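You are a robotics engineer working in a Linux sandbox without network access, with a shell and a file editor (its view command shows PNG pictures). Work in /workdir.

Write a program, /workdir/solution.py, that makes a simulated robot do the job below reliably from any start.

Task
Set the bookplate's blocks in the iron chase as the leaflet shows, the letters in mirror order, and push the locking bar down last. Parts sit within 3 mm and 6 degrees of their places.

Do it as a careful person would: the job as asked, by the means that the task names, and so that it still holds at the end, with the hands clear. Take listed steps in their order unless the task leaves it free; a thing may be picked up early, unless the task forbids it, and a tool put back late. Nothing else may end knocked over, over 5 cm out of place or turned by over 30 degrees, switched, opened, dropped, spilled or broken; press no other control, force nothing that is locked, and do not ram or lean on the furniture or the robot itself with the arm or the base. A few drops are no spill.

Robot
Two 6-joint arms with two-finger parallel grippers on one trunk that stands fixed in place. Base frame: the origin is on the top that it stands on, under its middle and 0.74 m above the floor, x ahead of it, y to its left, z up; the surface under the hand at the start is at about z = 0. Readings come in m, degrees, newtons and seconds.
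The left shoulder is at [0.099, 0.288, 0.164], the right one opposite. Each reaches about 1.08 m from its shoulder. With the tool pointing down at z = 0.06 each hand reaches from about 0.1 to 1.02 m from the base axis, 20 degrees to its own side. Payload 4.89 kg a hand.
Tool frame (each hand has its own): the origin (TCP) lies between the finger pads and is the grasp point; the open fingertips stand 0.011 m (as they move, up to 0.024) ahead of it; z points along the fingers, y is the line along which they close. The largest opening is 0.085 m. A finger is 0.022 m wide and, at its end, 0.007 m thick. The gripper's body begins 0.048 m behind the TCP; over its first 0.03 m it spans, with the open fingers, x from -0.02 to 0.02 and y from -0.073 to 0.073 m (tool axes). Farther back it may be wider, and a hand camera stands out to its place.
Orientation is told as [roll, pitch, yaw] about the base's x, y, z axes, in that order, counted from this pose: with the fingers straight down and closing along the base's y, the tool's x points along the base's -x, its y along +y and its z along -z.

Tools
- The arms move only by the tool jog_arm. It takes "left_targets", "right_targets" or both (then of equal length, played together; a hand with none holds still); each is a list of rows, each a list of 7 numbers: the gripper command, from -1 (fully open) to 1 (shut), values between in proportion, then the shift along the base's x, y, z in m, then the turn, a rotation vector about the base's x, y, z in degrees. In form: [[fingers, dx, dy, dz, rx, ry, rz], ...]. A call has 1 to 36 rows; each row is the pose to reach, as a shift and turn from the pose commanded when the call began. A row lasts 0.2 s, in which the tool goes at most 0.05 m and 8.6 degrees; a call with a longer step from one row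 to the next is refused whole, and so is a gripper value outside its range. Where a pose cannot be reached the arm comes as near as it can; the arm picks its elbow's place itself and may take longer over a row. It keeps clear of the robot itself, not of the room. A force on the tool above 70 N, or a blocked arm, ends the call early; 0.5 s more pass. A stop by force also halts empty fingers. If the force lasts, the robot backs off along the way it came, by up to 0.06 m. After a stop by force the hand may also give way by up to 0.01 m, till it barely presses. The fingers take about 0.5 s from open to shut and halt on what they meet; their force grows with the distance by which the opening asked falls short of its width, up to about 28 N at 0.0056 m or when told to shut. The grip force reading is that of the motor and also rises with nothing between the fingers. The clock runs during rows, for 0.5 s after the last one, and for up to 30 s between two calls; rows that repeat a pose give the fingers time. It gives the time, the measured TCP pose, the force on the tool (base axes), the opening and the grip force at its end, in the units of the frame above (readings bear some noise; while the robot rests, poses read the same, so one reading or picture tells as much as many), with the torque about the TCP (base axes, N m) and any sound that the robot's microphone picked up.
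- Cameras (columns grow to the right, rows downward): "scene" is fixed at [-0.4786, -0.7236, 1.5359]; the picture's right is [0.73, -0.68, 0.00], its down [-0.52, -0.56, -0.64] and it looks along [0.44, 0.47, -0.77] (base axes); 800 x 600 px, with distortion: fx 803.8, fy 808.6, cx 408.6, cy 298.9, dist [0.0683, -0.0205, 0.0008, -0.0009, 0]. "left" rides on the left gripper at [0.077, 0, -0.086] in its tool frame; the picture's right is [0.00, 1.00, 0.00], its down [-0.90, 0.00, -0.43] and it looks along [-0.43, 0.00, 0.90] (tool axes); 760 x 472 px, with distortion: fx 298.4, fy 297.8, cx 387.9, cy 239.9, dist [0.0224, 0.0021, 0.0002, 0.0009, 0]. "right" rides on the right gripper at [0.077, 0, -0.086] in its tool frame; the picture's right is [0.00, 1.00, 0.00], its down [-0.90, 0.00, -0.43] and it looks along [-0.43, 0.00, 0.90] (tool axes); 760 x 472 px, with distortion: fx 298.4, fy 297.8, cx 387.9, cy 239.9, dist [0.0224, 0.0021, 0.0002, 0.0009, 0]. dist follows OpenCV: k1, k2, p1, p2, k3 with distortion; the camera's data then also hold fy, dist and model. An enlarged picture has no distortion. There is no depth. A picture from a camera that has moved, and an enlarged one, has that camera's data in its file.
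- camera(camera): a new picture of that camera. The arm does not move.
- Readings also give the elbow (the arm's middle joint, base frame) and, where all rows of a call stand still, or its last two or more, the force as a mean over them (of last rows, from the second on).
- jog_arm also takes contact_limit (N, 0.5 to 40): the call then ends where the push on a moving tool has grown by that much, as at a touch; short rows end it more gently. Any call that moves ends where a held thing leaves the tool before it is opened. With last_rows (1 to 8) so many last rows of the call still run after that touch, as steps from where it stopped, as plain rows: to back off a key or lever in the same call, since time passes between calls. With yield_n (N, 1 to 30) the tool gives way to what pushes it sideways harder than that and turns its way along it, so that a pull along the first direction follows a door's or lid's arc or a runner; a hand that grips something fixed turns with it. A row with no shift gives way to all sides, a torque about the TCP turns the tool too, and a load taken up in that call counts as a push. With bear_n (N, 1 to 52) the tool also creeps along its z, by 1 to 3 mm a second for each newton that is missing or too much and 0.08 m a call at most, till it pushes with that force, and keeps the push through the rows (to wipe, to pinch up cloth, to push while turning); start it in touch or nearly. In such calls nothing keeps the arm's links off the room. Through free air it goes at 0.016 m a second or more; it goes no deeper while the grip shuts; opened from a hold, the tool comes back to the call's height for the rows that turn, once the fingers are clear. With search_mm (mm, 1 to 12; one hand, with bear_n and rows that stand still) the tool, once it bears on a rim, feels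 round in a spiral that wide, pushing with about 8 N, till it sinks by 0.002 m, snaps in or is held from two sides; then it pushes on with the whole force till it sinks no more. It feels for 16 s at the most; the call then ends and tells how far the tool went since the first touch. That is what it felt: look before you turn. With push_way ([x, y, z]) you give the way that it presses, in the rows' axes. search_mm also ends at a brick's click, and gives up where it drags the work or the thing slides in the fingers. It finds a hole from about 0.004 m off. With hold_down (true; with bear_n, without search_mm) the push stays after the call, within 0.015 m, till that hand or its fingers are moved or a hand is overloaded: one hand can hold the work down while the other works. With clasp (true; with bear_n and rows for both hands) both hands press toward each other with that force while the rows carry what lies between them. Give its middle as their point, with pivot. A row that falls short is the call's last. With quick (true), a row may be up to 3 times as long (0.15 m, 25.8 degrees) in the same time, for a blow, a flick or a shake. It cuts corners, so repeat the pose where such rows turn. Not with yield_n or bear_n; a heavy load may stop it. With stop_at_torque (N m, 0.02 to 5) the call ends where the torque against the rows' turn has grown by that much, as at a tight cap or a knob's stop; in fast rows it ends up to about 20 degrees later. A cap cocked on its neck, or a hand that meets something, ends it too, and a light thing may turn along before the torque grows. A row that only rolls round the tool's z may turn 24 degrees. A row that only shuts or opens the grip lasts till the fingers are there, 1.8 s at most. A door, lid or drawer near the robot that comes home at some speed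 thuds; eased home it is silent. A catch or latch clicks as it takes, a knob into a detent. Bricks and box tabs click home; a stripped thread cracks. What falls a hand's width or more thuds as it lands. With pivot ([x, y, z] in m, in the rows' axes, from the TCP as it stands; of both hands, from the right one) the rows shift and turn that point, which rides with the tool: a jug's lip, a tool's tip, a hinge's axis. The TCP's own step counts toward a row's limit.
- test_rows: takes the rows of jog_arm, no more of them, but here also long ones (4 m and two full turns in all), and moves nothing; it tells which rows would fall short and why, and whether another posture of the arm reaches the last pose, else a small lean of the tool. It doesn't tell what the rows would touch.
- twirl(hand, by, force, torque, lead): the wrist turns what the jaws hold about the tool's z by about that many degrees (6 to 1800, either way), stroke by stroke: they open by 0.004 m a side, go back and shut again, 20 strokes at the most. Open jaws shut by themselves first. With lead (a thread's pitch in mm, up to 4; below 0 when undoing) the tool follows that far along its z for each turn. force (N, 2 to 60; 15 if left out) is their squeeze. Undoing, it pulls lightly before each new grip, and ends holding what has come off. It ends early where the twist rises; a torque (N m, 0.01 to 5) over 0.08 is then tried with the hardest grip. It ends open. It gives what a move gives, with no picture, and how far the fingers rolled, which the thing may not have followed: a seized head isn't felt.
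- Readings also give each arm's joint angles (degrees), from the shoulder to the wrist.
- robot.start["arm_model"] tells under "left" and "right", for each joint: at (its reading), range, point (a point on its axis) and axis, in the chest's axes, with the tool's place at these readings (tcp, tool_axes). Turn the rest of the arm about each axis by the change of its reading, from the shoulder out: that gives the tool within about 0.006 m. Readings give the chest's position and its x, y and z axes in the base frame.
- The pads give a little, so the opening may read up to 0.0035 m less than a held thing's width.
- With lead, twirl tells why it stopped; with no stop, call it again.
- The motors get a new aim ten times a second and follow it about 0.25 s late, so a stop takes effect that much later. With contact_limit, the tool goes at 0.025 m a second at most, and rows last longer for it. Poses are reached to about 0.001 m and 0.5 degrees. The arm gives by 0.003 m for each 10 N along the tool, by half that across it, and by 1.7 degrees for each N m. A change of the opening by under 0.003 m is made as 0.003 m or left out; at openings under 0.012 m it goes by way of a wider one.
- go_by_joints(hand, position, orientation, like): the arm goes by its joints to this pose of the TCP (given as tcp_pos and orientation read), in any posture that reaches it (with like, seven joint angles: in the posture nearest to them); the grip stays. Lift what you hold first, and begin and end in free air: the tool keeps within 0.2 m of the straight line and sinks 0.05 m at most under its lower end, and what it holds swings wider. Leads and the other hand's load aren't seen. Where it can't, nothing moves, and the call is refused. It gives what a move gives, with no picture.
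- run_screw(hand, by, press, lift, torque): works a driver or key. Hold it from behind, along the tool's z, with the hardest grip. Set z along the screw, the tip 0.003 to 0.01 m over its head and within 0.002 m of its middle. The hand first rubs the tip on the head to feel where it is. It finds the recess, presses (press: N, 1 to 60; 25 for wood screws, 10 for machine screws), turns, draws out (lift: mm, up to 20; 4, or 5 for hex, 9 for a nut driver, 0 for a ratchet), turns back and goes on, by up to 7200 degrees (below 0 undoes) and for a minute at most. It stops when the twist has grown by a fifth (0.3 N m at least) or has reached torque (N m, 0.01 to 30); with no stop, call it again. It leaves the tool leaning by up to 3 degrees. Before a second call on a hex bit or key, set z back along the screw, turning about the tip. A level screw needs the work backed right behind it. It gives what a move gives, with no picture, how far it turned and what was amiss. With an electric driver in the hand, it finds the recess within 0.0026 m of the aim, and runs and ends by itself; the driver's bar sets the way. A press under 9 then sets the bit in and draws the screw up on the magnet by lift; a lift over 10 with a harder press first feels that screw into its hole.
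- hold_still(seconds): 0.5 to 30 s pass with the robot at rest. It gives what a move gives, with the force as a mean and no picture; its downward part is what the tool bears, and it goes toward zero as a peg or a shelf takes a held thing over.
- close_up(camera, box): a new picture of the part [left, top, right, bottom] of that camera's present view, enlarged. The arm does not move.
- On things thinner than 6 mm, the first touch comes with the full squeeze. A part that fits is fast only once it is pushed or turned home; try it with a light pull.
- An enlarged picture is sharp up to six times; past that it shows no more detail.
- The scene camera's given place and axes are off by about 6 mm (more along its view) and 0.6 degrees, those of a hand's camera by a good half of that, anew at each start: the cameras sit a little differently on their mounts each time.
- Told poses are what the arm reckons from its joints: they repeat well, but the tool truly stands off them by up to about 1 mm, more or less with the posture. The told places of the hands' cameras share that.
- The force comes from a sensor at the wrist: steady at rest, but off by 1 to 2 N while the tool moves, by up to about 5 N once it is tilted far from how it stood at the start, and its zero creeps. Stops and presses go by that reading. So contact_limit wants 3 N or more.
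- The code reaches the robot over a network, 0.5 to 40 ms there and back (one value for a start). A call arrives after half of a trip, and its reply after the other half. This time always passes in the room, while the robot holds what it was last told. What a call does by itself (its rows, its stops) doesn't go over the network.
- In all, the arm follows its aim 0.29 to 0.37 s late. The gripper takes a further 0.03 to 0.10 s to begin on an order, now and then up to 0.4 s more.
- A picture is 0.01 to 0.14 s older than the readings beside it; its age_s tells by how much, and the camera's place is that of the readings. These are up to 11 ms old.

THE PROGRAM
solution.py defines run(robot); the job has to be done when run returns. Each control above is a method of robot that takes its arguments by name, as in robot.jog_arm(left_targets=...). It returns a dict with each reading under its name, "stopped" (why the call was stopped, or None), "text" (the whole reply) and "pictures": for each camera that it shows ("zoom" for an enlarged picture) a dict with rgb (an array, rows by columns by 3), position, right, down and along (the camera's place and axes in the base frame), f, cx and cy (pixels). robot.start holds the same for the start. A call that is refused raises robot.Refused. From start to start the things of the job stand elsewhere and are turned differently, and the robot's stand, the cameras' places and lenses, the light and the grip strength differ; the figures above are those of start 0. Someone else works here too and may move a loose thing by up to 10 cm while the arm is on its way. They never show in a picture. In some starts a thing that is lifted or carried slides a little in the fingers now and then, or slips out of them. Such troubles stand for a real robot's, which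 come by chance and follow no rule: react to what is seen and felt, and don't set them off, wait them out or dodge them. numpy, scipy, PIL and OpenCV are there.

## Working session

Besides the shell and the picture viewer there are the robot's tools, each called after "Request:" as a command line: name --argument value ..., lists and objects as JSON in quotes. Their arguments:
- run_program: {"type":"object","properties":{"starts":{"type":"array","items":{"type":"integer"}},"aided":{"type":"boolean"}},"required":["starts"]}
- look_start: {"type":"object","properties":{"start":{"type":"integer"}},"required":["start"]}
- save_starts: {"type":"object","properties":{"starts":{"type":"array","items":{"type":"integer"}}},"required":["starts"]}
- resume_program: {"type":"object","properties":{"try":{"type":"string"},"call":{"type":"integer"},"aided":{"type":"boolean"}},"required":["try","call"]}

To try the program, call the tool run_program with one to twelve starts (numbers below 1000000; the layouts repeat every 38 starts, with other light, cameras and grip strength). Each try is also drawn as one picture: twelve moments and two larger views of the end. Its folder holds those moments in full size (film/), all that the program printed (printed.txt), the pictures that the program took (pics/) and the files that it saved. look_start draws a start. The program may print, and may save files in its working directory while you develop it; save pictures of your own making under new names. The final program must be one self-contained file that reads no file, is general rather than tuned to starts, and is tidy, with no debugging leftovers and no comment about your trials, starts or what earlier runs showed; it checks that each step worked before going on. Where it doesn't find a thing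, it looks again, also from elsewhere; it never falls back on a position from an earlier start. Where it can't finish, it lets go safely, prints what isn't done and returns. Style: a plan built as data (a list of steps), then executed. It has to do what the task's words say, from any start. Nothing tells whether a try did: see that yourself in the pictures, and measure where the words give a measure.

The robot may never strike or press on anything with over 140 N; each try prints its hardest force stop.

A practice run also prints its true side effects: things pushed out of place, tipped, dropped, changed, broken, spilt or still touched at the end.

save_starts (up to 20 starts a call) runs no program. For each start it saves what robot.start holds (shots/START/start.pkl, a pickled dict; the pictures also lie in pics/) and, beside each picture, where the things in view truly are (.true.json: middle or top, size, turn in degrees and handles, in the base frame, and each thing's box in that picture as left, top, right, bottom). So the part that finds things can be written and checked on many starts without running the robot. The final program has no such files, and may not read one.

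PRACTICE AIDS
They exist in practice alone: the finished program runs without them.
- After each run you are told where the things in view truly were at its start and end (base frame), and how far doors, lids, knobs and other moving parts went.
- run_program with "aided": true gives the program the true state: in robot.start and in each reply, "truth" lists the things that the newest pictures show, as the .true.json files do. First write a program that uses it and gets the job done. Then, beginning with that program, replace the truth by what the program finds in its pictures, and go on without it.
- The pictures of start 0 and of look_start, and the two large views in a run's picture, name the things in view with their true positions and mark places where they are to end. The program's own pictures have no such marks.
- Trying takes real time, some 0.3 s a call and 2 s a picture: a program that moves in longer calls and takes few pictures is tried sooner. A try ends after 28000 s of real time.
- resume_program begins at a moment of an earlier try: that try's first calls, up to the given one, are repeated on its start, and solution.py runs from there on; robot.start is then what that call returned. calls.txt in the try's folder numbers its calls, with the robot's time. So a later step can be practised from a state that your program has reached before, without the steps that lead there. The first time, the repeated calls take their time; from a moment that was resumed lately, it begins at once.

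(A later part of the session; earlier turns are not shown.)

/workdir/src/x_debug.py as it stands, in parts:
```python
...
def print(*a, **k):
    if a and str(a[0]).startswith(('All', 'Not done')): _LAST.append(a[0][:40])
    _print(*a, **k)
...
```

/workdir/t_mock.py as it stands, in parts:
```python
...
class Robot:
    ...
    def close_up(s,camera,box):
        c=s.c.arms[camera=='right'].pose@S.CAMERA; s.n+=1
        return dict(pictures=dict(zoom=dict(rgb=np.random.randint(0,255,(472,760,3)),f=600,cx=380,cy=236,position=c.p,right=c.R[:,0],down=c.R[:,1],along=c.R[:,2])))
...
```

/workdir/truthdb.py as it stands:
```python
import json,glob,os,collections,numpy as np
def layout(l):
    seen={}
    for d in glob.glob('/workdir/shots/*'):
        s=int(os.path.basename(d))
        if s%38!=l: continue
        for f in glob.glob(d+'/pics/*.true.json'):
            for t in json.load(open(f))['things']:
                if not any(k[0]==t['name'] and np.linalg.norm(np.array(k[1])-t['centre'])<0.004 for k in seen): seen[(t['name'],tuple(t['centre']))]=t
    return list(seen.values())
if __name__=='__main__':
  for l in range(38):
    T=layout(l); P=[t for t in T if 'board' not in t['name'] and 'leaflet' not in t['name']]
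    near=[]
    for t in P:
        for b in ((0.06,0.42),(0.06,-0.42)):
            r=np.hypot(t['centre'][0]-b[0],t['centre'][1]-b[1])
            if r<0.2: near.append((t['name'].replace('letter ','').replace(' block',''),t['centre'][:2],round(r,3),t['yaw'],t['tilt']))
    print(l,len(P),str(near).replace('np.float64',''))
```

```bash
cd /workdir && cat rec.py t_v.py t_id.py
```

```text
import pickle, glob, re, sys, types, os, numpy as np, cv2
cv2.setNumThreads(1)
np.set_printoptions(precision=1, suppress=True, linewidth=170)
FILES='a_base b_arm d_fit e_shapes f_find g_room h_bench i_plan j_grips k_handle l_job'.split()
S=types.ModuleType('S'); sys.modules['S']=S
S.debug=lambda *a:None; S.keep=lambda *a:None
exec(compile(''.join(open(f'/workdir/src/{f}.py').read() for f in FILES),'S','exec'),S.__dict__)
globals().update({k:v for k,v in vars(S).items() if not k.startswith('__')})
def P(x): return x and Pose(*x)
class FakeArm:
    def __init__(s,side,m): s.side=side; s.mount_error=m; s.gains=None
def load(run):
    R=pickle.load(open(f'/workdir/runs/{run}/rec.pkl','rb'))
    arms={}
    for r in R: arms[r['side']]=FakeArm(r['side'],P(r['mount']))
    for r in R: r['arm']=arms[r['side']]; r['run']=run
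    for side in arms: view(next(r for r in R if r['side']==side))
    return R
def raw(r): return cv2.imdecode(r['jpg'],1)[:,:,::-1]
def view(r):
    p,R=r['told']
    return View(dict(rgb=raw(r),f=r['f'],cx=r['centre'][0],cy=r['centre'][1],position=p,right=R[:,0],down=R[:,1],along=R[:,2]),r['arm'],r['screens'].astype(float))
def parts(r): return [Part(BLOCKS[n],P(p)) for n,p in r['loose']]+[Part(PLAN[k].block,P(r['chase'])@PLAN[k].place) for k in r['placed']]
def boards(r): return [Solid(P(p),h) for p,h in r['boards']]
def groups(R,name):
    "records of each call of a function"
    out=[];last=None
    for r in R:
        if name in r['stack']:
            key=(len(r['loose']),)
            if last is not None and out and len(out[-1])<4 and last[0]==key and np.linalg.norm(r['target']-last[1])<0.03: out[-1].append(r)
            else: out.append([r])
            last=(key,r['target'])
        else: last=None
    return out
def mont(ims,out,cols,w,labels=None):
    ims=[cv2.resize(np.uint8(np.clip(i,0,255)),(w,int(w*i.shape[0]/i.shape[1])),interpolation=cv2.INTER_AREA) for i in ims]
    h=max(i.shape[0] for i in ims); M=np.zeros((h*((len(ims)+cols-1)//cols),w*cols,3),np.uint8)
    for k,i in enumerate(ims):
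        i=i.copy()
        if labels: cv2.putText(i,str(labels[k]),(3,12),0,0.42,(255,255,0),1,cv2.LINE_AA)
        M[k//cols*h:k//cols*h+i.shape[0],k%cols*w:k%cols*w+w]=i
    cv2.imwrite(out,M[:,:,::-1])
def draw(v,shape,pose):
    im=np.uint8(np.clip(v.rgb,0,255)).copy(); m=match_edges(v,shape,pose,0.0005)
    if m:
        for p,w in zip(v.project(pose(m.points)),m.weights): cv2.circle(im,tuple(np.int32(p*16)),24,(0,255,255) if w>.2 else (255,0,0),-1,cv2.LINE_AA,4)
    return im
import sys
from rec import *
run=sys.argv[1]; R=load(run); ns=sys.argv[3:]
sel=[]
for a in ns:
    lo,hi=(a.split('-')*2)[:2]
    sel+=[r for r in R if int(lo)<=r['n']<=int(hi)]
cols=int(sys.argv[2])
mont([view(r).rgb for r in sel],'tmp/m.png',cols,1600//cols,[(r['n'],r['stack'][1:4][-1]) for r in sel])
from rec import *
import truthdb, time
from multiprocessing import Pool
def kind(n):
    if n.startswith('letter'): return n.split()[1].upper()
    for k in ('space','fern','flower','strip','bar'):
        if k in n: return k
def bench(r):
    B=Bench.__new__(Bench); B.chase=P(r['chase']); B.boards=boards(r); B.loose=[Part(BLOCKS[n],P(p),1) for n,p in r['loose']]; B.done=[PLAN[k] for k in r['placed']]
    return B
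def one(d):
    R=load(d[5:]); T=[t for t in truthdb.layout(int(d.split('start')[1])%38) if kind(t['name'])]
    out=[]; first=next((r['n'] for r in R if 'pick' in r['stack']),9999)
    for g in groups(R,'inspect'):
        r=g[0]
        if r['n']>first: break
        t=min(T,key=lambda t:np.linalg.norm((np.array(t['centre'])-r['target'])[:2])); k=kind(t['name'])
        dist=np.linalg.norm((np.array(t['centre'])-r['target'])[:2])
        if dist>0.04: continue
        vs=[view(x) for x in g]; B=bench(r); radius=(r['span']-0.04)/2 if r['span']>0.101 else 0.025; t0=time.process_time()
        rs=B.identify(vs[:2],r['target'],radius,B.lacking(),LEVELS)
        if len(vs)>2 and rs: rs=B.readings(vs,rs[0].pose.p,family_of(rs[0].block),8*MM,[max(4*MM,rs[0].pose.p[2]-14*MM)])
        if not rs: out.append((d[5:],k,False,0,0,0,0,0,'%s %s NOT FOUND'%(d[5:],k),[v.rgb for v in vs[:2]])); continue
        b=rs[0]; o=[x for x in rs if not x.same_reading(b)][:1]
        per=180 if b.block.two_way else 360
        c=b.pose(Z*(b.block.top-b.block.half[2])/2)
        e=np.linalg.norm((c-t['centre'])[:2])/MM
        ok=b.block.name==k and abs(b.pose.tilt-t['tilt'])<3.5 and (t['tilt']>45 or abs(wrap(b.pose.yaw-t['yaw'],per))<3) and e<2.5
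        out.append((d[5:],k,ok,b.likeness,b.fit,o[0].score/b.score if o else 0,e,time.process_time()-t0,'%s %s %s tilt %.0f -> %s tilt %.0f dyaw %.1f err %.1f dz %.1f like %.2f fit %.2f nv %d | %s'%(d[5:],'  ' if ok else '!!',k,t['tilt'],b.block.name,b.pose.tilt,wrap(b.pose.yaw-t['yaw'],per),e,(c[2]-t['centre'][2])/MM,b.likeness,b.fit,len(vs),[(x.block.name,round(x.pose.tilt),round(x.score/b.score,2)) for x in o]),
           [draw(v,b.block,b.pose) for v in vs[:2]] if not ok else []))
    return out
if __name__=='__main__':
    ds=[d for p in sys.argv[1:] for d in sorted(glob.glob(p))]
    A=sum(Pool(2).map(one,ds,1),[]); ims=[]; lab=[]
    for a in A:
        if not a[2] or a[3]<.45 or a[4]<.3: print(a[8]); ims+=a[9]; lab+=[a[0]+a[1]]*len(a[9])
    print(len(A),'ok',sum(a[2] for a in A),'like %.3f fit %.3f margin %.3f err %.2f cpu %.1f'%tuple(np.mean([a[3:8] for a in A],axis=0)))
    if ims: mont(ims[:24],'tmp/m2.png',4,400,lab)
```

```bash
cd /workdir && grep -n "forearm" runs/023_start46/printed.txt | cut -c1-700; sed -n 425,447p runs/023_start46/calls.txt | cut -c1-260; ls runs/023_start46 runs/023_start46/film
```

```text
80: 434  677    reply: stopped in row 13 (left hand): the arm was blocked (forearm on something outside); the commanded pose is now the measured one | the left forearm leant on something, up to 99 N hardest press of base, trunk or arm so far: 98 N stops so far: 1 | {'left_tcp_pos': [0.4021, -0.1364, 0.0425], 'left_finger_gap': 0.0339, 'right_tcp_pos': [-0.2818, -0.7271, 0.5001], 'right_finger_gap': 0.0851}
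81:Trying again: stopped in row 13 (left hand): the arm was blocked (forearm on something outside); the commanded pose is now the measured one
82: 435  678    reply: None | the left forearm leant on something, up to 17 N hardest press of base, trunk or arm so far: 98 N stops so far: 1 | {'left_tcp_pos': [0.402, -0.1363, 0.0642], 'left_finger_gap': 0.0339, 'right_tcp_pos': [-0.2816, -0.727, 0.5001], 'right_finger_gap': 0.0851}
86: 440  686    reply: stopped in row 15 (left hand): the arm was blocked (forearm on something outside); the commanded pose is now the measured one | the left forearm leant on something, up to 81 N hardest press of base, trunk or arm so far: 98 N stops so far: 2 | {'left_tcp_pos': [0.3792, -0.1366, 0.0505], 'left_finger_gap': 0.0339, 'right_tcp_pos': [-0.2816, -0.727, 0.5001], 'right_finger_gap': 0.0851}
87:Trying again: stopped in row 15 (left hand): the arm was blocked (forearm on something outside); the commanded pose is now the measured one
425 658.5 s close_up
426 661.8 s jog_arm
427 663.3 s jog_arm
428 664.6 s jog_arm
429 664.8 s test_rows
430 666.0 s jog_arm
431 671.3 s jog_arm
432 673.0 s jog_arm
433 674.1 s jog_arm
434 677.1 s jog_arm
435 678.4 s jog_arm
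436 678.4 s test_rows
437 679.5 s jog_arm
438 680.6 s jog_arm
439 681.7 s jog_arm
440 686.0 s jog_arm
441 687.3 s jog_arm
442 687.3 s test_rows
443 688.4 s jog_arm
444 689.5 s jog_arm
445 690.6 s jog_arm
446 694.3 s jog_arm
447 695.8 s jog_arm
runs/023_start46:
calls.txt
film
film.png
pics
printed.txt
rec.pkl
solution.py

runs/023_start46/film:
00_0s.png
01_50s.png
02_90s.png
03_145s.png
04_236s.png
05_368s.png
06_504s.png
07_697s.png
08_862s.png
09_1063s.png
10_1242s.png
11_1458s.png
```

```bash
cd /workdir && W=170 ./lg 023_start17 760 1500 | head -120
```

```text
 761 1269 gripped I gap 33.8 of 34.0 [ 0.6 -0.6 -0.4]
 766 1275 SABOTAGE I [61.4  5.   0. ]
Trying again: sabotage
 783 1304 survey chase 0.70 [282.5  50.    0. ] -11 2 boards 1 cloths
 789 1312 nothing at [325.  -16.2  16. ]
 799 1340 nothing at [371.2  36.3  16. ]
 805 1350 nothing at [241.   33.1  40. ]
 811 1360 nothing at [278.1  27.   40. ]
 817 1369 nothing at [308.4  22.1  40. ]
 823 1378 nothing at [348.   15.7  40. ]
 829 1387 nothing at [236.2  91.8  40. ]
 835 1396 nothing at [289.2  83.2  40. ]
 841 1405 nothing at [342.3  74.6  40. ]
 851 1433 nothing at [ 146.3 -250.2   40. ]
 861 1460 nothing at [411.5 225.5  40. ]
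 867 1470 chase [-0.   0.4  0.6] 0.01 fit 0.87
 883 1498 survey chase 0.72 [285.  50.   0.] -10 2 boards 1 cloths
 889 1505 nothing at [325. -15.  16.]
 899 1532 nothing at [241.1  33.4  40. ]
 905 1541 nothing at [278.2  27.4  40. ]
 911 1550 nothing at [308.4  22.5  40. ]
 917 1560 nothing at [348.1  16.1  40. ]
 923 1570 nothing at [236.3  92.1  40. ]
 929 1578 nothing at [289.3  83.6  40. ]
 935 1587 nothing at [342.3  75.   40. ]
 945 1613 nothing at [ 146.3 -250.2   40. ]
 955 1640 nothing at [411.5 225.5  40. ]
 971 1669 survey chase 0.77 [282.5  50.    0. ] -8 2 boards 1 cloths
 977 1676 nothing at [313.7  -8.8  16. ]
 983 1686 nothing at [322.5 -12.5  16. ]
 989 1695 nothing at [371.2 -85.   16. ]
 999 1725 nothing at [241.1  33.4  40. ]
1005 1734 nothing at [278.2  27.4  40. ]
1011 1742 nothing at [308.4  22.5  40. ]
1017 1752 nothing at [348.1  16.1  40. ]
1023 1761 nothing at [236.3  92.1  40. ]
1029 1770 nothing at [289.3  83.6  40. ]
1035 1779 nothing at [342.3  75.   40. ]
1045 1806 nothing at [ 146.3 -250.2   40. ]
1055 1832 nothing at [411.5 225.5  40. ]
1071 1863 survey chase 0.69 [285.  50.   0.] -11 2 boards 1 cloths
1077 1871 nothing at [325. -15.  16.]
1087 1899 nothing at [371.2  36.3  16. ]
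1093 1908 nothing at [241.1  33.4  40. ]
1099 1918 nothing at [278.2  27.4  40. ]
1105 1927 nothing at [308.4  22.5  40. ]
1111 1936 nothing at [348.1  16.1  40. ]
1117 1945 nothing at [236.3  92.1  40. ]
1123 1954 nothing at [289.3  83.6  40. ]
1129 1963 nothing at [342.3  75.   40. ]
1139 1992 nothing at [ 146.3 -250.2   40. ]
1149 2018 nothing at [411.5 225.5  40. ]
1165 2051 survey chase 0.72 [285.  50.   0.] -10 2 boards 1 cloths
1171 2058 nothing at [325. -15.  16.]
1181 2085 nothing at [241.1  33.4  40. ]
1187 2094 nothing at [278.2  27.4  40. ]
1193 2103 nothing at [308.4  22.5  40. ]
1199 2112 nothing at [348.1  16.1  40. ]
1205 2122 nothing at [236.3  92.1  40. ]
1211 2131 nothing at [289.3  83.6  40. ]
1217 2140 nothing at [342.3  75.   40. ]
1227 2168 nothing at [ 146.3 -250.2   40. ]
1237 2194 nothing at [411.5 225.5  40. ]
Trying again: the I block is not to be found
1254 2224 survey chase 0.76 [282.5  50.    0. ] -8 2 boards 1 cloths
1260 2230 nothing at [307.5  -7.5  16. ]
1266 2242 nothing at [322.5 -12.5  16. ]
1272 2252 nothing at [373.7 -85.   16. ]
1282 2282 nothing at [368.7  32.5  16. ]
1288 2292 nothing at [241.1  33.4  40. ]
1294 2301 nothing at [278.2  27.4  40. ]
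1300 2311 nothing at [308.4  22.5  40. ]
1306 2320 nothing at [348.1  16.1  40. ]
1312 2330 nothing at [236.3  92.1  40. ]
1318 2339 nothing at [289.3  83.6  40. ]
1324 2349 nothing at [342.3  75.   40. ]
1334 2376 nothing at [ 146.3 -250.2   40. ]
1344 2404 nothing at [411.5 225.5  40. ]
1350 2413 chase [-0.2 -0.3  0.8] 0.06 fit 0.85
1366 2441 survey chase 0.69 [282.5  50.    0. ] -11 2 boards 1 cloths
1372 2449 nothing at [322.5 -15.   16. ]
1382 2476 nothing at [371.2  33.8  16. ]
1388 2487 nothing at [240.8  33.1  40. ]
1394 2496 nothing at [277.9  27.1  40. ]
1400 2505 nothing at [308.2  22.2  40. ]
1406 2514 nothing at [347.8  15.9  40. ]
1412 2524 nothing at [236.   91.8  40. ]
1418 2534 nothing at [289.   83.3  40. ]
1424 2543 nothing at [342.   74.7  40. ]
1434 2572 nothing at [ 146.3 -250.2   40. ]
1444 2599 nothing at [411.5 225.5  40. ]
1460 2632 survey chase 0.73 [285.  50.   0.] -10 2 boards 1 cloths
1466 2638 nothing at [322.5 -15.   16. ]
1476 2665 nothing at [240.8  33.1  40. ]
1482 2675 nothing at [277.9  27.1  40. ]
1488 2684 nothing at [308.2  22.2  40. ]
1494 2693 nothing at [347.8  15.9  40. ]
1500 2702 nothing at [236.   91.8  40. ]
```

View /workdir/runs/023_start46/film/07_697s.png

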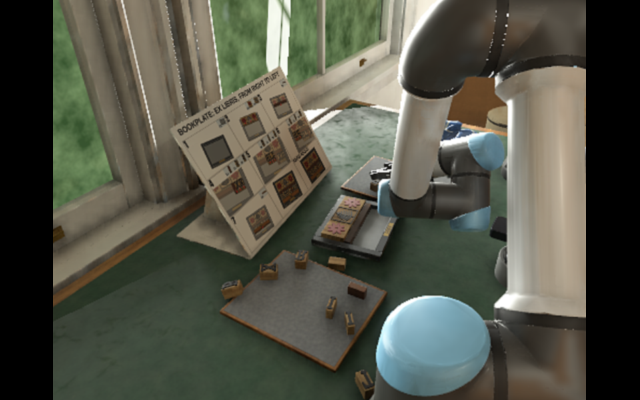

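```bash
cd /workdir && cat src/a_base.py | sed -n 1,175p
```

```text
import collections
import functools
import itertools
import math
from dataclasses import dataclass

import cv2
import numpy as np
from scipy import ndimage
from scipy.spatial.distance import cdist
from scipy.spatial.transform import Rotation

MM = 0.001
X, Y, Z = np.eye(3)
TOOL_DOWN = np.diag([-1.0, 1.0, -1.0])


class Trouble(Exception):
    """A step did not work."""


class OutOfReach(Trouble):
    """The arm stopped short of a pose."""


# ----------------------------------------------------------------------------------------------
# Geometry
# ----------------------------------------------------------------------------------------------

def unit(v):
    return np.asarray(v, float) / np.linalg.norm(v)


def turn(axis, degrees):
    """Rotation matrix about an axis."""
    return cv2.Rodrigues(unit(axis) * math.radians(degrees))[0]


def rotvec(matrix):
    return Rotation.from_matrix(matrix).as_rotvec()


def angle_between(a, b):
    return math.degrees(math.acos(np.clip(unit(a) @ unit(b), -1, 1)))


def turning(a, b):
    """The shortest rotation that takes direction a to direction b."""
    axis = np.cross(a, b)
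    return turn(axis if np.linalg.norm(axis) > 1e-9 else np.cross(a, [1, 0, 0.1]), angle_between(a, b))


def compass(degrees):
    return np.array([math.cos(math.radians(degrees)), math.sin(math.radians(degrees)), 0])


def heading(v):
    return math.degrees(math.atan2(v[1], v[0]))


def wrap(degrees, period=360):
    return (degrees + period / 2) % period - period / 2


def ramp(values, zero, one):
    return np.clip((values - zero) / (one - zero), 0, 1)


class Pose:
    """A rigid placement: position p and axes R (as columns)."""

    def __init__(self, p=(0, 0, 0), R=None):
        self.p = np.array(p, float)
        self.R = np.eye(3) if R is None else np.array(R, float)

    def __matmul__(self, other):
        return Pose(self.R @ other.p + self.p, self.R @ other.R)

    def __call__(self, points):
        return np.asarray(points) @ self.R.T + self.p

    def inv(self):
        return Pose(-self.R.T @ self.p, self.R.T)

    def shifted(self, by):
        return Pose(self.p + by, self.R)

    def nudged(self, step):
        """Moved by a shift and a rotation vector, both in its own axes."""
        return self @ Pose(step[:3], cv2.Rodrigues(np.array(step[3:6], float))[0])

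    def degrees_to(self, other):
        return math.degrees(np.linalg.norm(rotvec(other.R @ self.R.T)))

    def between(self, other, share):
        spin = cv2.Rodrigues(rotvec(other.R @ self.R.T) * share)[0]
        return Pose(self.p + (other.p - self.p) * share, spin @ self.R)

    @property
    def yaw(self):
        return heading(self.R[:, 0])

    @property
    def tilt(self):
        return angle_between(self.R[:, 2], Z)


HALF_TURN = Pose(R=turn(Z, 180))


class Chain:
    """Forward and inverse kinematics of one arm, from the robot's own arm model."""

    JOINTS = [0, 1, 3, 4, 5, 6]

    def __init__(self, start, side):
        model = start["arm_model"][side]
        chest = Pose(start["chest position"], np.array(start["chest axes"]).T)
        self.home = np.radians(model["at"])[self.JOINTS]
        self.range = np.radians(model["range"])[self.JOINTS]
        self.points = chest(model["point"])[self.JOINTS]
        self.axes = np.array([unit(chest.R @ model["axis"][j]) for j in self.JOINTS])
        axes = Rotation.from_matrix(np.array(model["tool_axes"]).T).as_matrix()
        self.tool = chest @ Pose(model["tcp"], axes)
        self.base = self.points[0] * [1, 1, 0]

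    def forward(self, q):
        """The tool's pose, and a point and the axis of every joint."""
        R, t, points, axes = np.eye(3), np.zeros(3), [], []
        for point, axis, angle in zip(self.points, self.axes, q - self.home):
            points.append(R @ point + t)
            axes.append(R @ axis)
            R = R @ cv2.Rodrigues(axis * angle)[0]
            t = points[-1] - R @ point
        return Pose(t, R) @ self.tool, np.array(points), np.array(axes)

    def balls(self, q):
        """The links as balls (x, y, z, radius): those at the base, and those that reach out."""
        tool, (hub, shoulder, elbow, wrist, bend, flange), _ = self.forward(q)
        knuckle = flange - 0.1 * tool.R[:, 2]

        def link(a, b, radius, count):
            return np.c_[np.linspace(a, b, count), np.full(count, radius)]

        return (np.r_[link(self.base + 0.01 * Z, hub + 0.02 * Z, 0.066, 6), link(hub, shoulder, 0.063, 4),
                      link(shoulder, elbow + shoulder - hub, 0.056, 9)],
                np.r_[link(elbow, wrist, 0.05, 7), link(wrist, bend, 0.055, 3),
                      link(bend, knuckle, 0.055, 3), link(knuckle, flange, 0.046, 3)])

    def solve(self, goal, near=None):
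        """Joint angles for a tool pose, in the arm's usual posture or near a given one."""
        if near is None:
            q = self.home.copy()
            swing = wrap(heading(goal.p - self.base) - heading(self.tool.p - self.base))
            q[0] += math.radians(swing) * self.axes[0][2]
            pose, _, axes = self.forward(q)
            roll = rotvec(goal.R @ pose.R.T) @ axes[5]
            q[5] += roll
        else:
            q = near.copy()
        for _ in range(40):
            pose, points, axes = self.forward(q)
            error = np.r_[goal.p - pose.p, 0.3 * rotvec(goal.R @ pose.R.T)]
            if np.linalg.norm(error) < 2e-5:
                break
            jacobian = np.c_[np.cross(axes, pose.p - points), 0.3 * axes].T
            step = np.linalg.solve(jacobian.T @ jacobian + 1e-5 * np.eye(6), jacobian.T @ error)
            q += step * min(1.0, 0.5 / np.abs(step).max())
        else:
            return None
        if near is None:
            q[5] = math.radians(wrap(math.degrees(q[5])))
        spare = np.radians([2, 2, 8, 3, 3, 3])
        inside = np.all(q > self.range[:, 0] + spare) and np.all(q < self.range[:, 1] - spare)
        return q if inside and math.sin(q[4]) > (0.4 if near is None else 0.1) else None
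```

```bash
cd /workdir && cat src/b_arm.py src/g_room.py
```

```text
# ----------------------------------------------------------------------------------------------
# Arms and their cameras
# ----------------------------------------------------------------------------------------------

FULL_OPENING = 85 * MM
PAD_HALF_WIDTH = 11 * MM
CAMERA = Pose([0.077, 0, -0.086], np.array([[0, 1, 0], unit([-0.903, 0, -0.43]),
                                            unit([-0.43, 0, 0.903])]).T)
SIGHT = unit([-0.14, 0, 0.99])  # a line of sight, in tool axes, that passes clear of the fingers
CAMERA_BALLS = np.array([[80, 0, -94, 30], [52, 0, -115, 22]]) * MM


def tip_lead(gap):
    """How far the fingertips stand ahead of the TCP at an opening."""
    return np.interp(gap / MM, [0, 17, 34, 38, 55, 85], [23.9, 24.3, 23.2, 22.9, 20.2, 10.9]) * MM


def gripper_balls(gap):
    """The gripper as balls (x, y, z, radius) in the tool's frame."""
    inner, tip = gap / MM / 2, tip_lead(gap) / MM
    finger = [(x, inner + y, tip - z, 0.3)
              for x in (-11, -5.5, 0, 5.5, 11) for y in (0.5, 7) for z in (0, 9, 20)]
    finger += [(x, inner + 3.5, tip - z, 4.5) for x in (-7, 0, 7) for z in range(4, 36, 7)]
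    finger += [(0, inner + 14, tip - 42, 14), (0, inner + 17, tip - 58, 15),
               (0, 40, -76, 22), (0, 12, -70, 22)]
    body = [(0, 0, -100, 40), (0, 0, -130, 42)]
    return np.r_[finger, np.array(finger) * [1, -1, 1, 1], body] * MM


def carried(pose, balls):
    return np.c_[pose(balls[:, :3]), balls[:, 3]]


def screened(eye, points, balls):
    """Whether any of the balls lies between the eye and each point."""
    rays, centres = np.reshape(points, (-1, 3)) - eye, balls[:, :3] - eye
    lengths = np.linalg.norm(rays, axis=1, keepdims=True)
    ahead = rays / lengths @ centres.T
    nearest = np.clip(ahead, 0, lengths)
    apart = np.sum(centres ** 2, axis=1) - 2 * nearest * ahead + nearest ** 2
    return np.any(apart < balls[:, 3] ** 2, axis=1).reshape(np.shape(points)[:-1])


FELT_HUE = np.array([0.92, 1.18, 0.965])
BURNT_WOOD = np.array([290, 245, 165])  # stands in for what is overexposed


def white_balance(rgb):
    """Gains that give the green felt in a wide view its true hue."""
    red, green, blue = np.moveaxis(rgb + 1.0, 2, 0)
    felt = (green > 1.1 * red) & (green > 1.1 * blue)
    gains = FELT_HUE / np.median(rgb[felt] / green[felt, None], axis=0)
    return gains / gains.mean()


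def burnt_wood(rgb, width):
    """How far each pixel is overexposed wood. White that is wider than width pixels is not wood."""
    red, green, blue = np.moveaxis(cv2.blur(rgb, (3, 3)), 2, 0)
    white = np.uint8((blue > 185) & (red - blue < 25))
    wide = cv2.morphologyEx(white, cv2.MORPH_OPEN, np.ones((width, width), np.uint8))
    wide = white & cv2.dilate(wide, np.ones((width, width), np.uint8))
    return (ramp(np.minimum(red, green), 228, 246) * (1 - wide))[..., None]


class View:
    """An undistorted picture with the place of the hand camera that took it."""

    def __init__(self, picture, arm, screens):
        if arm.gains is None:
            arm.gains = white_balance(picture["rgb"])
        rgb = np.float32(picture["rgb"])
        self.burnt = burnt_wood(rgb, int(picture["f"] / 25))
        self.rgb = np.float32(rgb * arm.gains * (1 - self.burnt) + BURNT_WOOD * self.burnt)
        self.f = picture["f"]
        self.centre = np.array([picture["cx"], picture["cy"]], float)
        axes = np.array([picture["right"], picture["down"], picture["along"]]).T
        self.told = Pose(picture["position"], Rotation.from_matrix(axes).as_matrix())
        self.arm, self.screens = arm, screens

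    @property
    def pose(self):
        return self.told @ self.arm.mount_error

    def evidence(self):
        return colour_evidence(self.rgb) * (1 - self.burnt) + np.float32([0.6, 0, 0, 0.4]) * self.burnt

    def project(self, points):
        local = self.pose.inv()(points)
        return local[..., :2] / np.maximum(local[..., 2:], 1e-3) * self.f + self.centre

    def scale(self, point):
        """Pixels a metre at a point."""
        return self.f / max(0.02, self.pose.inv()(point)[2])

    def frames(self, points, border=0):
        at = self.project(points)
        size = np.array(self.rgb.shape[1::-1])
        return np.all((at > border) & (at < size - 1 - border), axis=-1)

    def sees(self, points, border=0):
        """Whether points lie in the picture and aren't hidden by the robot."""
        seen = self.frames(points, border)
        seen[seen] = ~screened(self.pose.p, points[seen], self.screens)
        return seen


class Arm:
    """One arm: its readings, its moves and its camera."""

    def __init__(self, robot, side):
        self.robot, self.side = robot, side
        self.sign = 1 if side == "left" else -1
        self.chain = Chain(robot.start, side)
        self.lens = robot.start["pictures"][side]
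        self.mount_error, self.calibrated, self.gains = Pose(), False, None
        self.fingers = -1.0
        self.read(robot.start)

    def read(self, reply):
        axes = Rotation.from_euler("xyz", reply[self.side + "_orientation"], degrees=True)
        self.pose = Pose(reply[self.side + "_tcp_pos"], axes.as_matrix() @ TOOL_DOWN)
        self.q = np.radians(reply[self.side + "_joint angles"])[Chain.JOINTS]
        self.gap = reply[self.side + "_finger_gap"]
        self.force = np.array(reply[self.side + "_wrist_force"])

    def rows(self, poses):
        """Rows for a list of poses; the turn runs on smoothly beyond half a turn."""
        rows, last = [], np.zeros(3)
        for pose in poses:
            spin = np.degrees(rotvec(pose.R @ self.pose.R.T))
            if spin.any():
                spin = min((spin + k * 360 * unit(spin) for k in (-1, 0, 1)),
                           key=lambda s: np.linalg.norm(s - last))
            last = spin
            rows.append([float(v) for v in (self.fingers, *(pose.p - self.pose.p), *spin)])
        return {self.side + "_targets": rows}

    def jog(self, poses, **options):
        """One call of jog_arm. Returns why it was stopped, if it was."""
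        try:
            reply = self.robot.jog_arm(**self.rows(poses), **options)
        except self.robot.Refused as refusal:
            raise Trouble(f"a move was refused: {refusal}") from refusal
        self.read(reply)
        return reply["stopped"]

    def play(self, poses, **options):
        """Runs through the poses, one a row. Returns whether a touch ended the move."""
        while poses:
            poses = self.line(self.pose, poses[0])[:-1] + poses
            count = 1
            while count < min(35, len(poses)) and self.pose.degrees_to(poses[count]) < 170:
                count += 1
            stopped = self.jog(poses[:count] + [poses[count - 1]], **options)
            if stopped:
                if "contact_limit" in options and "force on the tool changed" in stopped:
                    return True
                raise Trouble(stopped)
            if np.linalg.norm(self.pose.p - poses[count - 1].p) > 6 * MM and not options:
                raise OutOfReach("the arm fell short")
            poses = poses[count:]
        return False

    def can_follow(self, poses):
        """Asks the robot whether every pose along a way is in reach."""
        picks = np.unique(np.round(np.linspace(0, len(poses) - 1, 36)).astype(int))
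        try:
            text = self.robot.test_rows(**self.rows([poses[k] for k in picks]))["text"]
        except self.robot.Refused:
            return False
        return "fall short" not in text

    def move(self, goal, step=0.04):
        """Goes in a straight line."""
        self.play(self.line(self.pose, goal, step))

    def feel(self, goal, step=0.5 * MM, limit=3):
        """Goes in a straight line until it touches something. Returns whether it did."""
        return self.play(self.line(self.pose, goal, step), contact_limit=limit)

    def rise(self, by):
        """Lifts the tool; on a slant where the robot's own body is in the way."""
        try:
            self.move(self.pose.shifted(Z * by), 12 * MM)
        except OutOfReach:
            outward = unit((self.pose.p - self.chain.base) * [1, 1, 0])
            goals = (self.pose.shifted(way * 0.06) for way in (-self.pose.R[:, 2], unit(outward + Z)))
            goal = next((goal for goal in goals if self.can_follow(self.line(self.pose, goal, 5 * MM))), None)
            if goal is None:
                raise
            self.move(goal, 12 * MM)

    def unwind(self, goal):
        """Lets the robot find its own way to a pose in the arm's usual posture."""
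        angles = Rotation.from_matrix(goal.R @ TOOL_DOWN).as_euler("xyz", degrees=True)
        like = np.insert(np.degrees(self.chain.solve(goal)), 2, 0)
        try:
            self.read(self.robot.go_by_joints(hand=self.side, position=goal.p.tolist(),
                                              orientation=angles.tolist(), like=like.tolist()))
        except self.robot.Refused as refusal:
            raise Trouble(f"a move was refused: {refusal}") from refusal

    def press(self, force):
        """Pushes down on what the tool touches, and lifts off. Returns the lowest pose."""
        for share, rows in ((0.35, 6), (0.6, 6), (0.8, 6), (1, 10)):
            if self.jog([self.pose] * rows, bear_n=share * force):
                break
        lowest = self.pose
        debug('  pressed', force, 'tip z %.1f' % ((lowest.p[2] - tip_lead(0)) / MM), lowest.p / MM, self.force)
        self.jog(self.line(lowest, lowest.shifted(Z * 0.04), 4 * MM))
        debug('  lifted', (self.pose.p - lowest.p) / MM)
        return lowest

    def open_to(self, gap):
        self.fingers = float(np.clip(1 - 2 * gap / FULL_OPENING, -1, 1))
        self.play([self.pose] * 2)

    @staticmethod
    def line(start, goal, step=0.04):
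        """Poses along a straight line."""
        count = max(1, math.ceil(max(np.linalg.norm(goal.p - start.p) / max(step, 1e-6),
                                     start.degrees_to(goal) / 8.3)))
        return [start.between(goal, k / count) for k in range(1, count + 1)]

    def sweep(self, start, q_start, goal, q_goal):
        """Poses and joint angles along a line in the joints, at evenly changing height."""
        count = 1
        while True:
            shares = np.linspace(0, 1, count + 1)
            angles = [q_start + s * (q_goal - q_start) for s in shares]
            poses = [self.chain.forward(q)[0] for q in angles]
            off_start, off_goal = start.p - poses[0].p, goal.p - poses[-1].p
            for s, pose in zip(shares, poses):
                pose.p += off_start * (1 - s) + off_goal * s
                pose.p[2] = start.p[2] * (1 - s) + goal.p[2] * s
            poses[0], poses[-1] = start, goal
            longest = max(max(np.linalg.norm(a.p - b.p) / 0.039, a.degrees_to(b) / 8)
                          for a, b in zip(poses, poses[1:]))
            if longest <= 1:
                return poses[1:], angles[1:]
            count = max(count + 1, int(count * longest))

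    @staticmethod
    def looking(target, eye, yaw):
        """The tool pose that puts the camera at eye, with the target in clear sight."""
        axes = turn(Z, yaw) @ TOOL_DOWN
        axes = turning(axes @ SIGHT, np.asarray(target) - eye) @ axes
        return Pose(eye - axes @ CAMERA.p, axes)

    def picture(self, target, span, screens):
        """An enlarged picture about a point, at least span high there."""
        local = (self.pose @ CAMERA).inv()(target)
        height, width = self.lens["rgb"].shape[:2]
        f = self.lens["f"]
        middle = local[:2] / local[2] * f + [self.lens["cx"], self.lens["cy"]]
        stretch = np.linalg.norm(local) / local[2]
        half = np.clip(span / 2 * f / local[2] * stretch, height / 12, height / 2)
        half = np.array([half * width / height, half])
        middle = np.clip(middle, half, [width, height] - half)
        box = [int(round(v)) for v in (*(middle - half), *(middle + half))]
        reply = self.robot.close_up(camera=self.side, box=box)
        return View(reply["pictures"]["zoom"], self,
                    np.r_[screens, carried(self.pose, gripper_balls(self.gap))])


# ----------------------------------------------------------------------------------------------
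# The table and what stands on it
# ----------------------------------------------------------------------------------------------

@dataclass
class Solid:
    """A box that the hand has to keep clear of."""
    pose: Pose
    half: np.ndarray

    @staticmethod
    def spanning(pose, *ranges):
        ranges = np.array(ranges, float)
        return Solid(pose @ Pose(ranges.mean(axis=1)), (ranges[:, 1] - ranges[:, 0]) / 2)

    @property
    def corners(self):
        return self.pose(self.half * [[i, j, k] for i in (-1, 1) for j in (-1, 1) for k in (-1, 1)])

    def distance(self, points):
        beyond = np.abs(self.pose.inv()(points)) - self.half
        return np.linalg.norm(np.maximum(beyond, 0), axis=-1) + np.minimum(beyond.max(axis=-1), 0)

    def covers(self, points):
        return np.all(np.abs(self.pose.inv()(points))[..., :2] < self.half[:2], axis=-1)


def solids_of(part):
    x, y, z = part.block.half
    solids = [Solid(part.pose, part.block.half)]
    for crest in part.block.crests:
        points = np.concatenate(crest.loops)
        solids.append(Solid.spanning(part.pose, *zip(points.min(axis=0), points.max(axis=0)),
                                     (z + crest.low, z + crest.high)))
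    return solids


class Chase:
    """The iron chase. Its x runs to the right and its y to the head, with the label at the foot."""

    OUTER = np.array([95.0, 76.6]) * MM
    INNER = np.array([79.0, 60.5]) * MM
    FLOOR, RIM = 6 * MM, 17 * MM
    CHAMFER = np.array([1.1, 2.4]) * MM
    LABEL = at_height(rectangle(22, 5.15) + [0, -68.65], 17.3) * MM
    spacing = 4 * MM

    @classmethod
    def edges(cls, eye):
        """The label's outline, and the outer rims that stand out against the felt."""
        edges = Edges.between(cls.LABEL, np.roll(cls.LABEL, -1, axis=0), [-Y, X, Y, -X], WARM,
                              cls.spacing, 1 * MM)
        for out in (X, -X, Y, -Y):
            half = np.abs(out[:2]) @ cls.OUTER
            if eye @ out < half - 2 * MM:
                away, up = max([(half - cls.CHAMFER[0], cls.RIM), (half, cls.RIM - cls.CHAMFER[1])],
                               key=lambda rim: (rim[0] - eye @ out) / (eye[2] - rim[1]))
                middle, along = out * away + Z * up, np.cross(Z, out) * 0.073
                edges += Edges.between(middle - along, middle + along, out, GREY, cls.spacing)
        return edges

    @classmethod
    def label(cls, pose):
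        return Solid.spanning(pose, (-0.025, 0.025), (-0.076, -0.061), (cls.RIM, cls.RIM))

    @classmethod
    def solids(cls, pose):
        """The floor, then the four walls."""
        (x, y), (i, j), up = cls.OUTER, cls.INNER, (-0.02, cls.RIM)
        return [Solid.spanning(pose, *ranges) for ranges in (
            ((-x, x), (-y, y), (-0.02, cls.FLOOR)), ((-x, -i), (-y, y), up), ((i, x), (-y, y), up),
            ((-x, x), (-y, -j), up), ((-x, x), (j, y), up))]


def calibrate(arm, chase, views):
    """Finds the chase and the error of the camera's mount together. Returns the chase's pose."""
    arm.mount_error = Pose()
    for reach in np.array([8, 6, 4, 3, 2, 1, 1]) * MM:
        matches = [m for m in (match_edges(view, Chase, chase, reach) for view in views) if m]
        before = arm.mount_error
        if not matches:
            break

        def misses(step):
            arm.mount_error, moved = before.nudged(step[6:]), chase.nudged(step[:6])
            return np.concatenate([m.misses(moved) for m in matches])

        def prior(step):
            moved, error = chase.nudged(step[:6]), before.nudged(step[6:])
            return np.r_[moved.p[2] / 0.0005, moved.R[2, :2] / 0.001, error.p / 0.005,
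                         rotvec(error.R) / 0.01]

        step = solve_step(misses, np.concatenate([m.weights for m in matches]), 12, prior,
                          max(1.0, 0.6 * reach * views[0].scale(chase.p)))
        arm.mount_error, chase = before.nudged(step[6:]), chase.nudged(step[:6])
    return chase


class Chart:
    """The table from above, laid together from wide views."""

    PITCH = 2.5 * MM
    PART_HEIGHT = 16 * MM
    LOW = np.array([-0.02, -0.62])
    CELLS = np.stack(np.meshgrid(np.arange(280), np.arange(496)), -1) * PITCH + LOW
    FELT, IRON, WOOD, CLOTH, INK = range(5)

    def __init__(self, views):
        self.views = views

    @functools.lru_cache(maxsize=8)
    def laid(self, view, height):
        """The layers of one view, from 0 to 1, and the cells that it shows."""
        light, warm, _, wood, felt = tones(view.rgb)
        cloth = ramp(warm, -0.09, -0.14)
        iron = 1 - np.max([felt, wood, cloth], axis=0)
        layers = [felt, iron, wood, cloth, iron * ramp(light, 270, 210)]
        points = np.dstack([self.CELLS, np.full(self.CELLS.shape[:2], height)])
        seen = view.sees(points, 1)
        at = np.float32(view.project(points))
        laid = np.dstack([cv2.remap(cv2.blur(layer, (3, 3)), at, None, cv2.INTER_LINEAR)
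                          for layer in np.float32(layers)])
        return laid * seen[..., None], seen

    @functools.lru_cache(maxsize=4)
    def merged(self, height):
        """The mean of the views, from -1 to 1; 0 where nothing was seen."""
        laid, seen = map(sum, zip(*(self.laid(view, height) for view in self.views)))
        return np.float32((2 * laid - seen[..., None]) / np.maximum(seen, 1)[..., None])

    def cells(self, points):
        return (np.asarray(points)[..., :2] - self.LOW) / self.PITCH

    def locate(self, areas, yaws, height, allowed):
        """The best place for a pattern of (layer, weight, outline) areas, and how well it fits."""
        layers = self.merged(height)
        half = int(max(np.linalg.norm(outline, axis=1).max() for *_, outline in areas) / self.PITCH) + 1
        layers = np.pad(layers, ((half, half), (half, half), (0, 0)))
        best = (-1.0, None)
        for yaw in yaws:
            pattern = np.zeros((4, 2 * half + 1, 2 * half + 1), np.float32)
            for layer, weight, outline in areas:
                fill(pattern[layer], [outline @ turn(Z, yaw)[:2, :2].T / self.PITCH + half], weight)
            scores = sum(cv2.matchTemplate(layers[:, :, k], pattern[k], cv2.TM_CCORR)
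                         for k in {layer for layer, *_ in areas}) / np.abs(pattern).sum()
            cell = np.unravel_index(np.where(allowed, scores, -1).argmax(), allowed.shape)
            if scores[cell] > best[0]:
                best = (scores[cell], Pose([*self.CELLS[cell], 0], turn(Z, yaw)))
        return best

    def chase(self, boards):
        areas = [(self.FELT, 1.5, rectangle(*Chase.OUTER + 8 * MM)), (self.FELT, -1, rectangle(*Chase.OUTER)),
                 (self.FELT, 0, rectangle(*Chase.INNER)), (self.IRON, 1, rectangle(*Chase.OUTER)),
                 (self.IRON, 0, rectangle(*Chase.INNER)), (self.IRON, 0, Chase.LABEL[:, :2]),
                 (self.WOOD, 8, Chase.LABEL[:, :2])]
        points = np.dstack([self.CELLS, np.zeros(self.CELLS.shape[:2])])
        allowed = np.all([board.distance(points) > 0.02 for board in boards + [WINDOW]], axis=0)
        yaw = self.locate(areas, range(0, 360, 6), Chase.RIM, allowed)[1].yaw
        return self.locate(areas, yaw + np.arange(-4, 5), Chase.RIM, allowed)

    def board(self, half, allowed):
        areas = [(self.FELT, 2, rectangle(*half + 8 * MM)), (self.FELT, -1, rectangle(*half)),
                 (self.WOOD, 3, rectangle(*half)), (self.WOOD, 0, rectangle(*half - 4 * MM)),
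                 (self.FELT, -0.2, rectangle(*half - 15 * MM))]
        score, pose = self.locate(areas, np.arange(-12, 12.1, 1.5), BOARD_HEIGHT, allowed)
        return score, Solid.spanning(pose, (-half[0], half[0]), (-half[1], half[1]), (-0.02, BOARD_HEIGHT))

    def leaflet(self):
        """The sloping front of the leaflet, which stands at the far side of the work."""
        areas = [(self.FELT, 1, rectangle(0.02, 0.25)), (self.FELT, -1, rectangle(0.01, 0.21) + [0.01, 0])]
        score, pose = self.locate(areas, np.arange(-20, 20.1, 2), 0.0, self.CELLS[..., 0] > 0.38)
        slope = pose @ Pose(R=turn(Y, -63))
        return score, Solid.spanning(slope, (0, 0.3), (-0.215, 0.215), (-0.2, 0))

    def cloths(self):
        mask = np.uint8(self.merged(0.025)[:, :, self.CLOTH] > 0)
        mask = cv2.morphologyEx(mask, cv2.MORPH_CLOSE, disc(7))
        solids = []
        for outline in cv2.findContours(mask, cv2.RETR_EXTERNAL, cv2.CHAIN_APPROX_SIMPLE)[0]:
            if cv2.contourArea(outline) * self.PITCH ** 2 > 0.003:
                middle, size, yaw = cv2.minAreaRect(outline)
                pose = Pose([*np.array(middle) * self.PITCH + self.LOW, 0], turn(Z, yaw))
                solids.append(Solid(pose, np.r_[np.array(size) * self.PITCH / 2, 0.06]))
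        return solids

    def unexplained(self, explained, boards):
        """The cells with wood that no solid or board's rim explains."""
        height, wood = self.PART_HEIGHT, np.zeros(self.CELLS.shape[:2], np.uint8)
        rims = np.zeros_like(wood)
        for board in boards:
            cv2.polylines(rims, [cv2.convexHull(np.int32(np.round(self.cells(board.corners))))], True, 1, 9)
        for view in self.views:
            laid, eye = self.laid(view, height)[0], view.pose.p
            mask = np.uint8(laid[:, :, self.WOOD] > 0.4)
            mask = cv2.dilate(mask, disc(1)) & (laid[:, :, self.WOOD] + laid[:, :, self.INK] > 0.5)
            for solid in explained:
                rays = solid.corners - eye
                shade = self.cells(eye + rays * (height - eye[2]) / np.minimum(rays[:, 2:], -0.05))
                hull = np.int32(np.round(cv2.convexHull(np.float32(shade))))
                cv2.fillPoly(mask, [hull], 0)
                cv2.polylines(mask, [hull], True, 0, 2)
            mask = cv2.morphologyEx(mask, cv2.MORPH_CLOSE, disc(2))
            thick, thicker = (cv2.morphologyEx(mask, cv2.MORPH_OPEN, np.ones((n, n), np.uint8)) for n in (3, 5))
            wood |= np.where(rims, thicker, thick)
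        return wood & (self.CELLS[..., 0] > 0.06)

    def fitting(self, patch, block):
        """The cell at which a block's footprint fills a part of a patch best, or None."""
        half = int(block.radius / self.PITCH) + 3
        patch, best = np.pad(np.float32(patch), half), (0.45, None)
        for yaw in np.arange(0, 180, 0.3 / block.radius):
            inner, outer = np.zeros((2, 2 * half + 1, 2 * half + 1), np.float32)
            for pattern, more in ((inner, 0), (outer, 6 * MM)):
                outline = rectangle(*block.half[:2] + more) @ turn(Z, yaw)[:2, :2].T
                fill(pattern, [outline / self.PITCH + half], 1)
            pattern = inner / inner.sum() - 0.5 * (outer - inner) / (outer - inner).sum()
            _, score, _, cell = cv2.minMaxLoc(cv2.matchTemplate(patch, pattern, cv2.TM_CCORR))
            best = max(best, (score, cell), key=lambda option: option[0])
        return best[1]

    def spots(self, explained, boards, blocks):
        """Where parts may lie, as (middle, radius, area of the patch), the largest patches first."""
        wood, spots = self.unexplained(explained, boards), []
        for outline in cv2.findContours(wood, cv2.RETR_EXTERNAL, cv2.CHAIN_APPROX_NONE)[0]:
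            area = cv2.contourArea(outline)
            if area * self.PITCH ** 2 < 120 * MM ** 2:
                continue
            left, top, width, height = cv2.boundingRect(outline)
            middle, radius = cv2.minEnclosingCircle(outline)
            circles = [(middle, radius * self.PITCH)] if radius * self.PITCH < 0.13 else []
            solid = area > 0.5 * np.prod(cv2.minAreaRect(outline)[1])
            for block in blocks:  # a patch may be several parts that touch
                cell = self.fitting(wood[top:top + height, left:left + width], block)
                if cell and radius * self.PITCH > block.radius + 8 * MM:
                    circles.insert(len(circles) - (not solid), (np.add(cell, (left, top)), block.radius + 8 * MM))
            spots += [(np.r_[np.array(cell) * self.PITCH + self.LOW, self.PART_HEIGHT], radius,
                       area * self.PITCH ** 2) for cell, radius in circles]
        return sorted((spot for spot in spots if WORK_AREA.covers(spot[0])), key=lambda spot: -spot[2])


def disc(radius):
    return cv2.getStructuringElement(cv2.MORPH_ELLIPSE, (2 * radius + 1,) * 2)


WORK_AREA = Solid.spanning(Pose(), (-0.02, 0.6), (-0.56, 0.56), (0, 0.03))
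WINDOW = Solid.spanning(Pose(), (0.68, 2), (-2, 2), (0, 2))
BOARD_HEIGHT = 8 * MM
BOARDS = {1: np.array([0.12, 0.10]), -1: np.array([0.13, 0.10])}  # half sizes, left and right
```

```bash
cd /workdir && cat > solution.py <<'E'
import pickle
def run(robot):
    print({k: v for k, v in robot.start.items() if k.startswith('left')})
    r = robot.camera(camera='scene')
    r = robot.close_up(camera='scene', box=[400, 180, 720, 420])
E
cat src/x_resume.py; cat t_mock.py
```

```text
_run0 = _run
def _run(robot):
    import glob, os
    st = _pickle.load(open('/workdir/shots/%d/start.pkl' % RESUME_START, 'rb'))
    s = dict(robot.start)
    print(sorted(s))
    for k in ('arm_model', 'pictures', 'chest position', 'chest axes'): s[k] = st[k]
    robot.start = s
    _run0(robot)
"""Offline planning test: perfect kinematics, truth for vision."""
import sys,time,traceback,io,contextlib
from dev import *
from truthdb import layout
S=load_src('a_base','b_arm','d_fit','e_shapes','f_find','g_room','h_bench','i_plan','j_grips','k_handle','l_job')
from scipy.spatial.transform import Rotation
Z=S.Z; LOG=[]
S.debug=lambda *a: LOG.append(' '.join(map(str,a))); S.keep=lambda *a: None
class Robot:
    class Refused(Exception): pass
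    def __init__(s,start):
        s.start=start; s.st=dict(start); s.n=0; s.t=0; s.c=None
    def jog_arm(s,contact_limit=None,bear_n=None,**k):
        s.n+=1
        for side in('left','right'):
            if side+'_targets' in k:
                rows=k[side+'_targets']; a=s.c.arms[side=='right']; q=a.q; last=a.pose; s.t+=0.2*len(rows)+0.5
                assert len(rows)<=36
                for r in rows:
                    p=S.Pose(a.pose.p+r[1:4],Rotation.from_rotvec(r[4:],degrees=True).as_matrix()@a.pose.R)
                    assert np.linalg.norm(p.p-last.p)<0.0501 and p.degrees_to(last)<8.61; last=p
                    q2=a.chain.solve(p,q); q=q if q2 is None else q2
                s.st[side+'_tcp_pos']=p.p; s.st[side+'_orientation']=Rotation.from_matrix(p.R@S.TOOL_DOWN.T).as_euler('xyz',degrees=True)
                j=np.zeros(7); j[S.Chain.JOINTS]=np.degrees(q); s.st[side+'_joint angles']=j
                s.st[side+'_finger_gap']=max(s.width if r[0]>0.99 else 0,0.0425*(1-r[0]))
        return dict(s.st,stopped='force on the tool changed' if s.touch and contact_limit else None)
    touch=False
    width=0
    def test_rows(s,**k): s.n+=1; return dict(text='ok')
    def close_up(s,camera,box):
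        c=s.c.arms[camera=='right'].pose@S.CAMERA; s.n+=1
        return dict(pictures=dict(zoom=dict(rgb=np.random.randint(0,255,(472,760,3)),f=600,cx=380,cy=236,position=c.p,right=c.R[:,0],down=c.R[:,1],along=c.R[:,2])))
def quiet(f,*a):
    n=len(LOG)
    try: f(*a)
    except S.Trouble: pass
    del LOG[n:]
class C(S.Compositor):
    vision=False
    def inspect(s,spot,radius,fam):
        s.view_pair(s.use(s.arms_for(spot)[0]),np.r_[spot[:2],0.016],0.1,0,17)
        p=s.last; p.score=1; p.flat=True; s.loose.append(p); return p
    def put_down(s,t): super().put_down(t); s.last=s.loose[-1]
    def pick(s,arm,part,grip,legs): s.robot.width=grip.width; super().pick(arm,part,grip,legs)
    def confirm(s,*a): s.vision and quiet(super().confirm,*a)
    def check_hold(s): s.vision and quiet(super().check_hold)
    def measure_chase(s,v): s.vision and quiet(super().measure_chase,v); return s.chase,1
    def reading(s,step,v):
        s.vision and quiet(super().reading,step,v)
        return None, step in s.ins or step.block not in s.have
    def push_strip(s,arm,step): super().push_strip(arm,step); s.ins.append(step)
    def insert(s,step): super().insert(step); s.ins.append(step)
    def press_bar(s,step):
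        s.robot.touch=True
        try: return super().press_bar(step)
        finally: s.robot.touch=False
    def take_bearings(s):
        if s.surveys: raise RuntimeError('survey')
        s.surveys=1; s.use(s.arms[0]); s.proofread(0)
    def bump(s,step,way,back,beyond=6): s.hold.arm.move(s.hold.arm.pose.shifted(-s.chase.R@way*(s.offset(step)@way)*0.001))
    def advance(s,step):
        try: super().advance(step)
        except S.Trouble: print('  ',' > '.join(f.name for f in traceback.extract_tb(sys.exc_info()[2])),[(a.side,a.pose.p.round(3).tolist(),np.degrees(a.q).round().tolist()) for a in s.arms if a not in s.parked]); raise
def world(c,l,rng):
    T=layout(l)
    for t in T:
        p=np.array(t['centre']); k=kind(t['name'])
        if 'chase' in t['name']: c.chase=S.Pose([*p[:2],0],S.turn(Z,t['yaw']))
        elif 'board' in t['name']:
            h=S.BOARDS[1 if p[1]>0 else -1]; c.boards.append(S.Solid.spanning(S.Pose([*p[:2],0],S.turn(Z,t['yaw']+90)),(-h[0],h[0]),(-h[1],h[1]),(-0.02,0.008)))
        elif 'leaflet' in t['name']:
            R=S.turn(Z,t['yaw']+90); c.leaflet=S.Solid.spanning(S.Pose(np.r_[p[:2],0]-R[:,0]*0.108,R)@S.Pose(R=S.turn(S.Y,-63)),(0,0.3),(-0.215,0.215),(-0.2,0))
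    for t in T:
        p=np.array(t['centre']); k=kind(t['name'])
        if not k: continue
        b=S.BLOCKS[k]; R=S.turn(Z,t['yaw'])
        if t['tilt']>60: R=S.turn(Z,rng.uniform(0,360))@(S.turn(S.X,90) if k=='bar' else S.turn(S.Y,rng.choice([90,-90])))
        elif t['tilt']>8 and c.boards:
            bd=min(c.boards,key=lambda bd:bd.distance(p)); loc=bd.pose.inv()(p); i=np.argmax(np.abs(loc[:2])-bd.half[:2]); out=bd.pose.R[:,i]*np.sign(loc[i])
            R=S.turning(Z,Z+out*np.tan(np.radians(t['tilt'])))@R
        p=p-R[:,2]*(b.top-b.half[2])/2
        part=S.Part(b,S.Pose(p,R),1,1,1,t['tilt']<8); part.pose.p[2]-=min(0,part.corners[:,2].min()); c.loose.append(part)
    return {p.block.name for p in c.loose}
def one(l,seed=0,vision=False):
    st=pickle.load(open(f'shots/{l if l!=36 else 74}/start.pkl','rb')); r=Robot(st); c=r.c=C(r); c.robot=r; c.vision=vision; c.ins=[]
    world(c,l,np.random.default_rng(seed+l)); LOG.clear(); t0=time.time()
    have=[p.block for p in c.loose]; plan=[]
    for s in S.PLAN:
        if s.block in have: have.remove(s.block); plan.append(s)
    c.have=[p.block for p in c.loose]
    if not c.chase: print(l,'no chase'); return
    global LAST; LAST=c
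    try: c.carry_out(); c.withdraw()
    except Exception as e: print('  EXC',e if str(e)=='survey' else traceback.format_exc()[-900:])
    print(l,f'{len(c.done)}/{len(plan)} calls {r.n} t {r.t:.0f} cpu {time.time()-t0:.0f}',' ; '.join(x[8:].replace('askew False','').replace('[0. 0. 1.]','') for x in LOG if x.startswith(('restage','draw'))),flush=True)
if __name__=='__main__':
    for l in sys.argv[2:]: one(int(l),int(sys.argv[1].rstrip('v')),sys.argv[1].endswith('v'))
```

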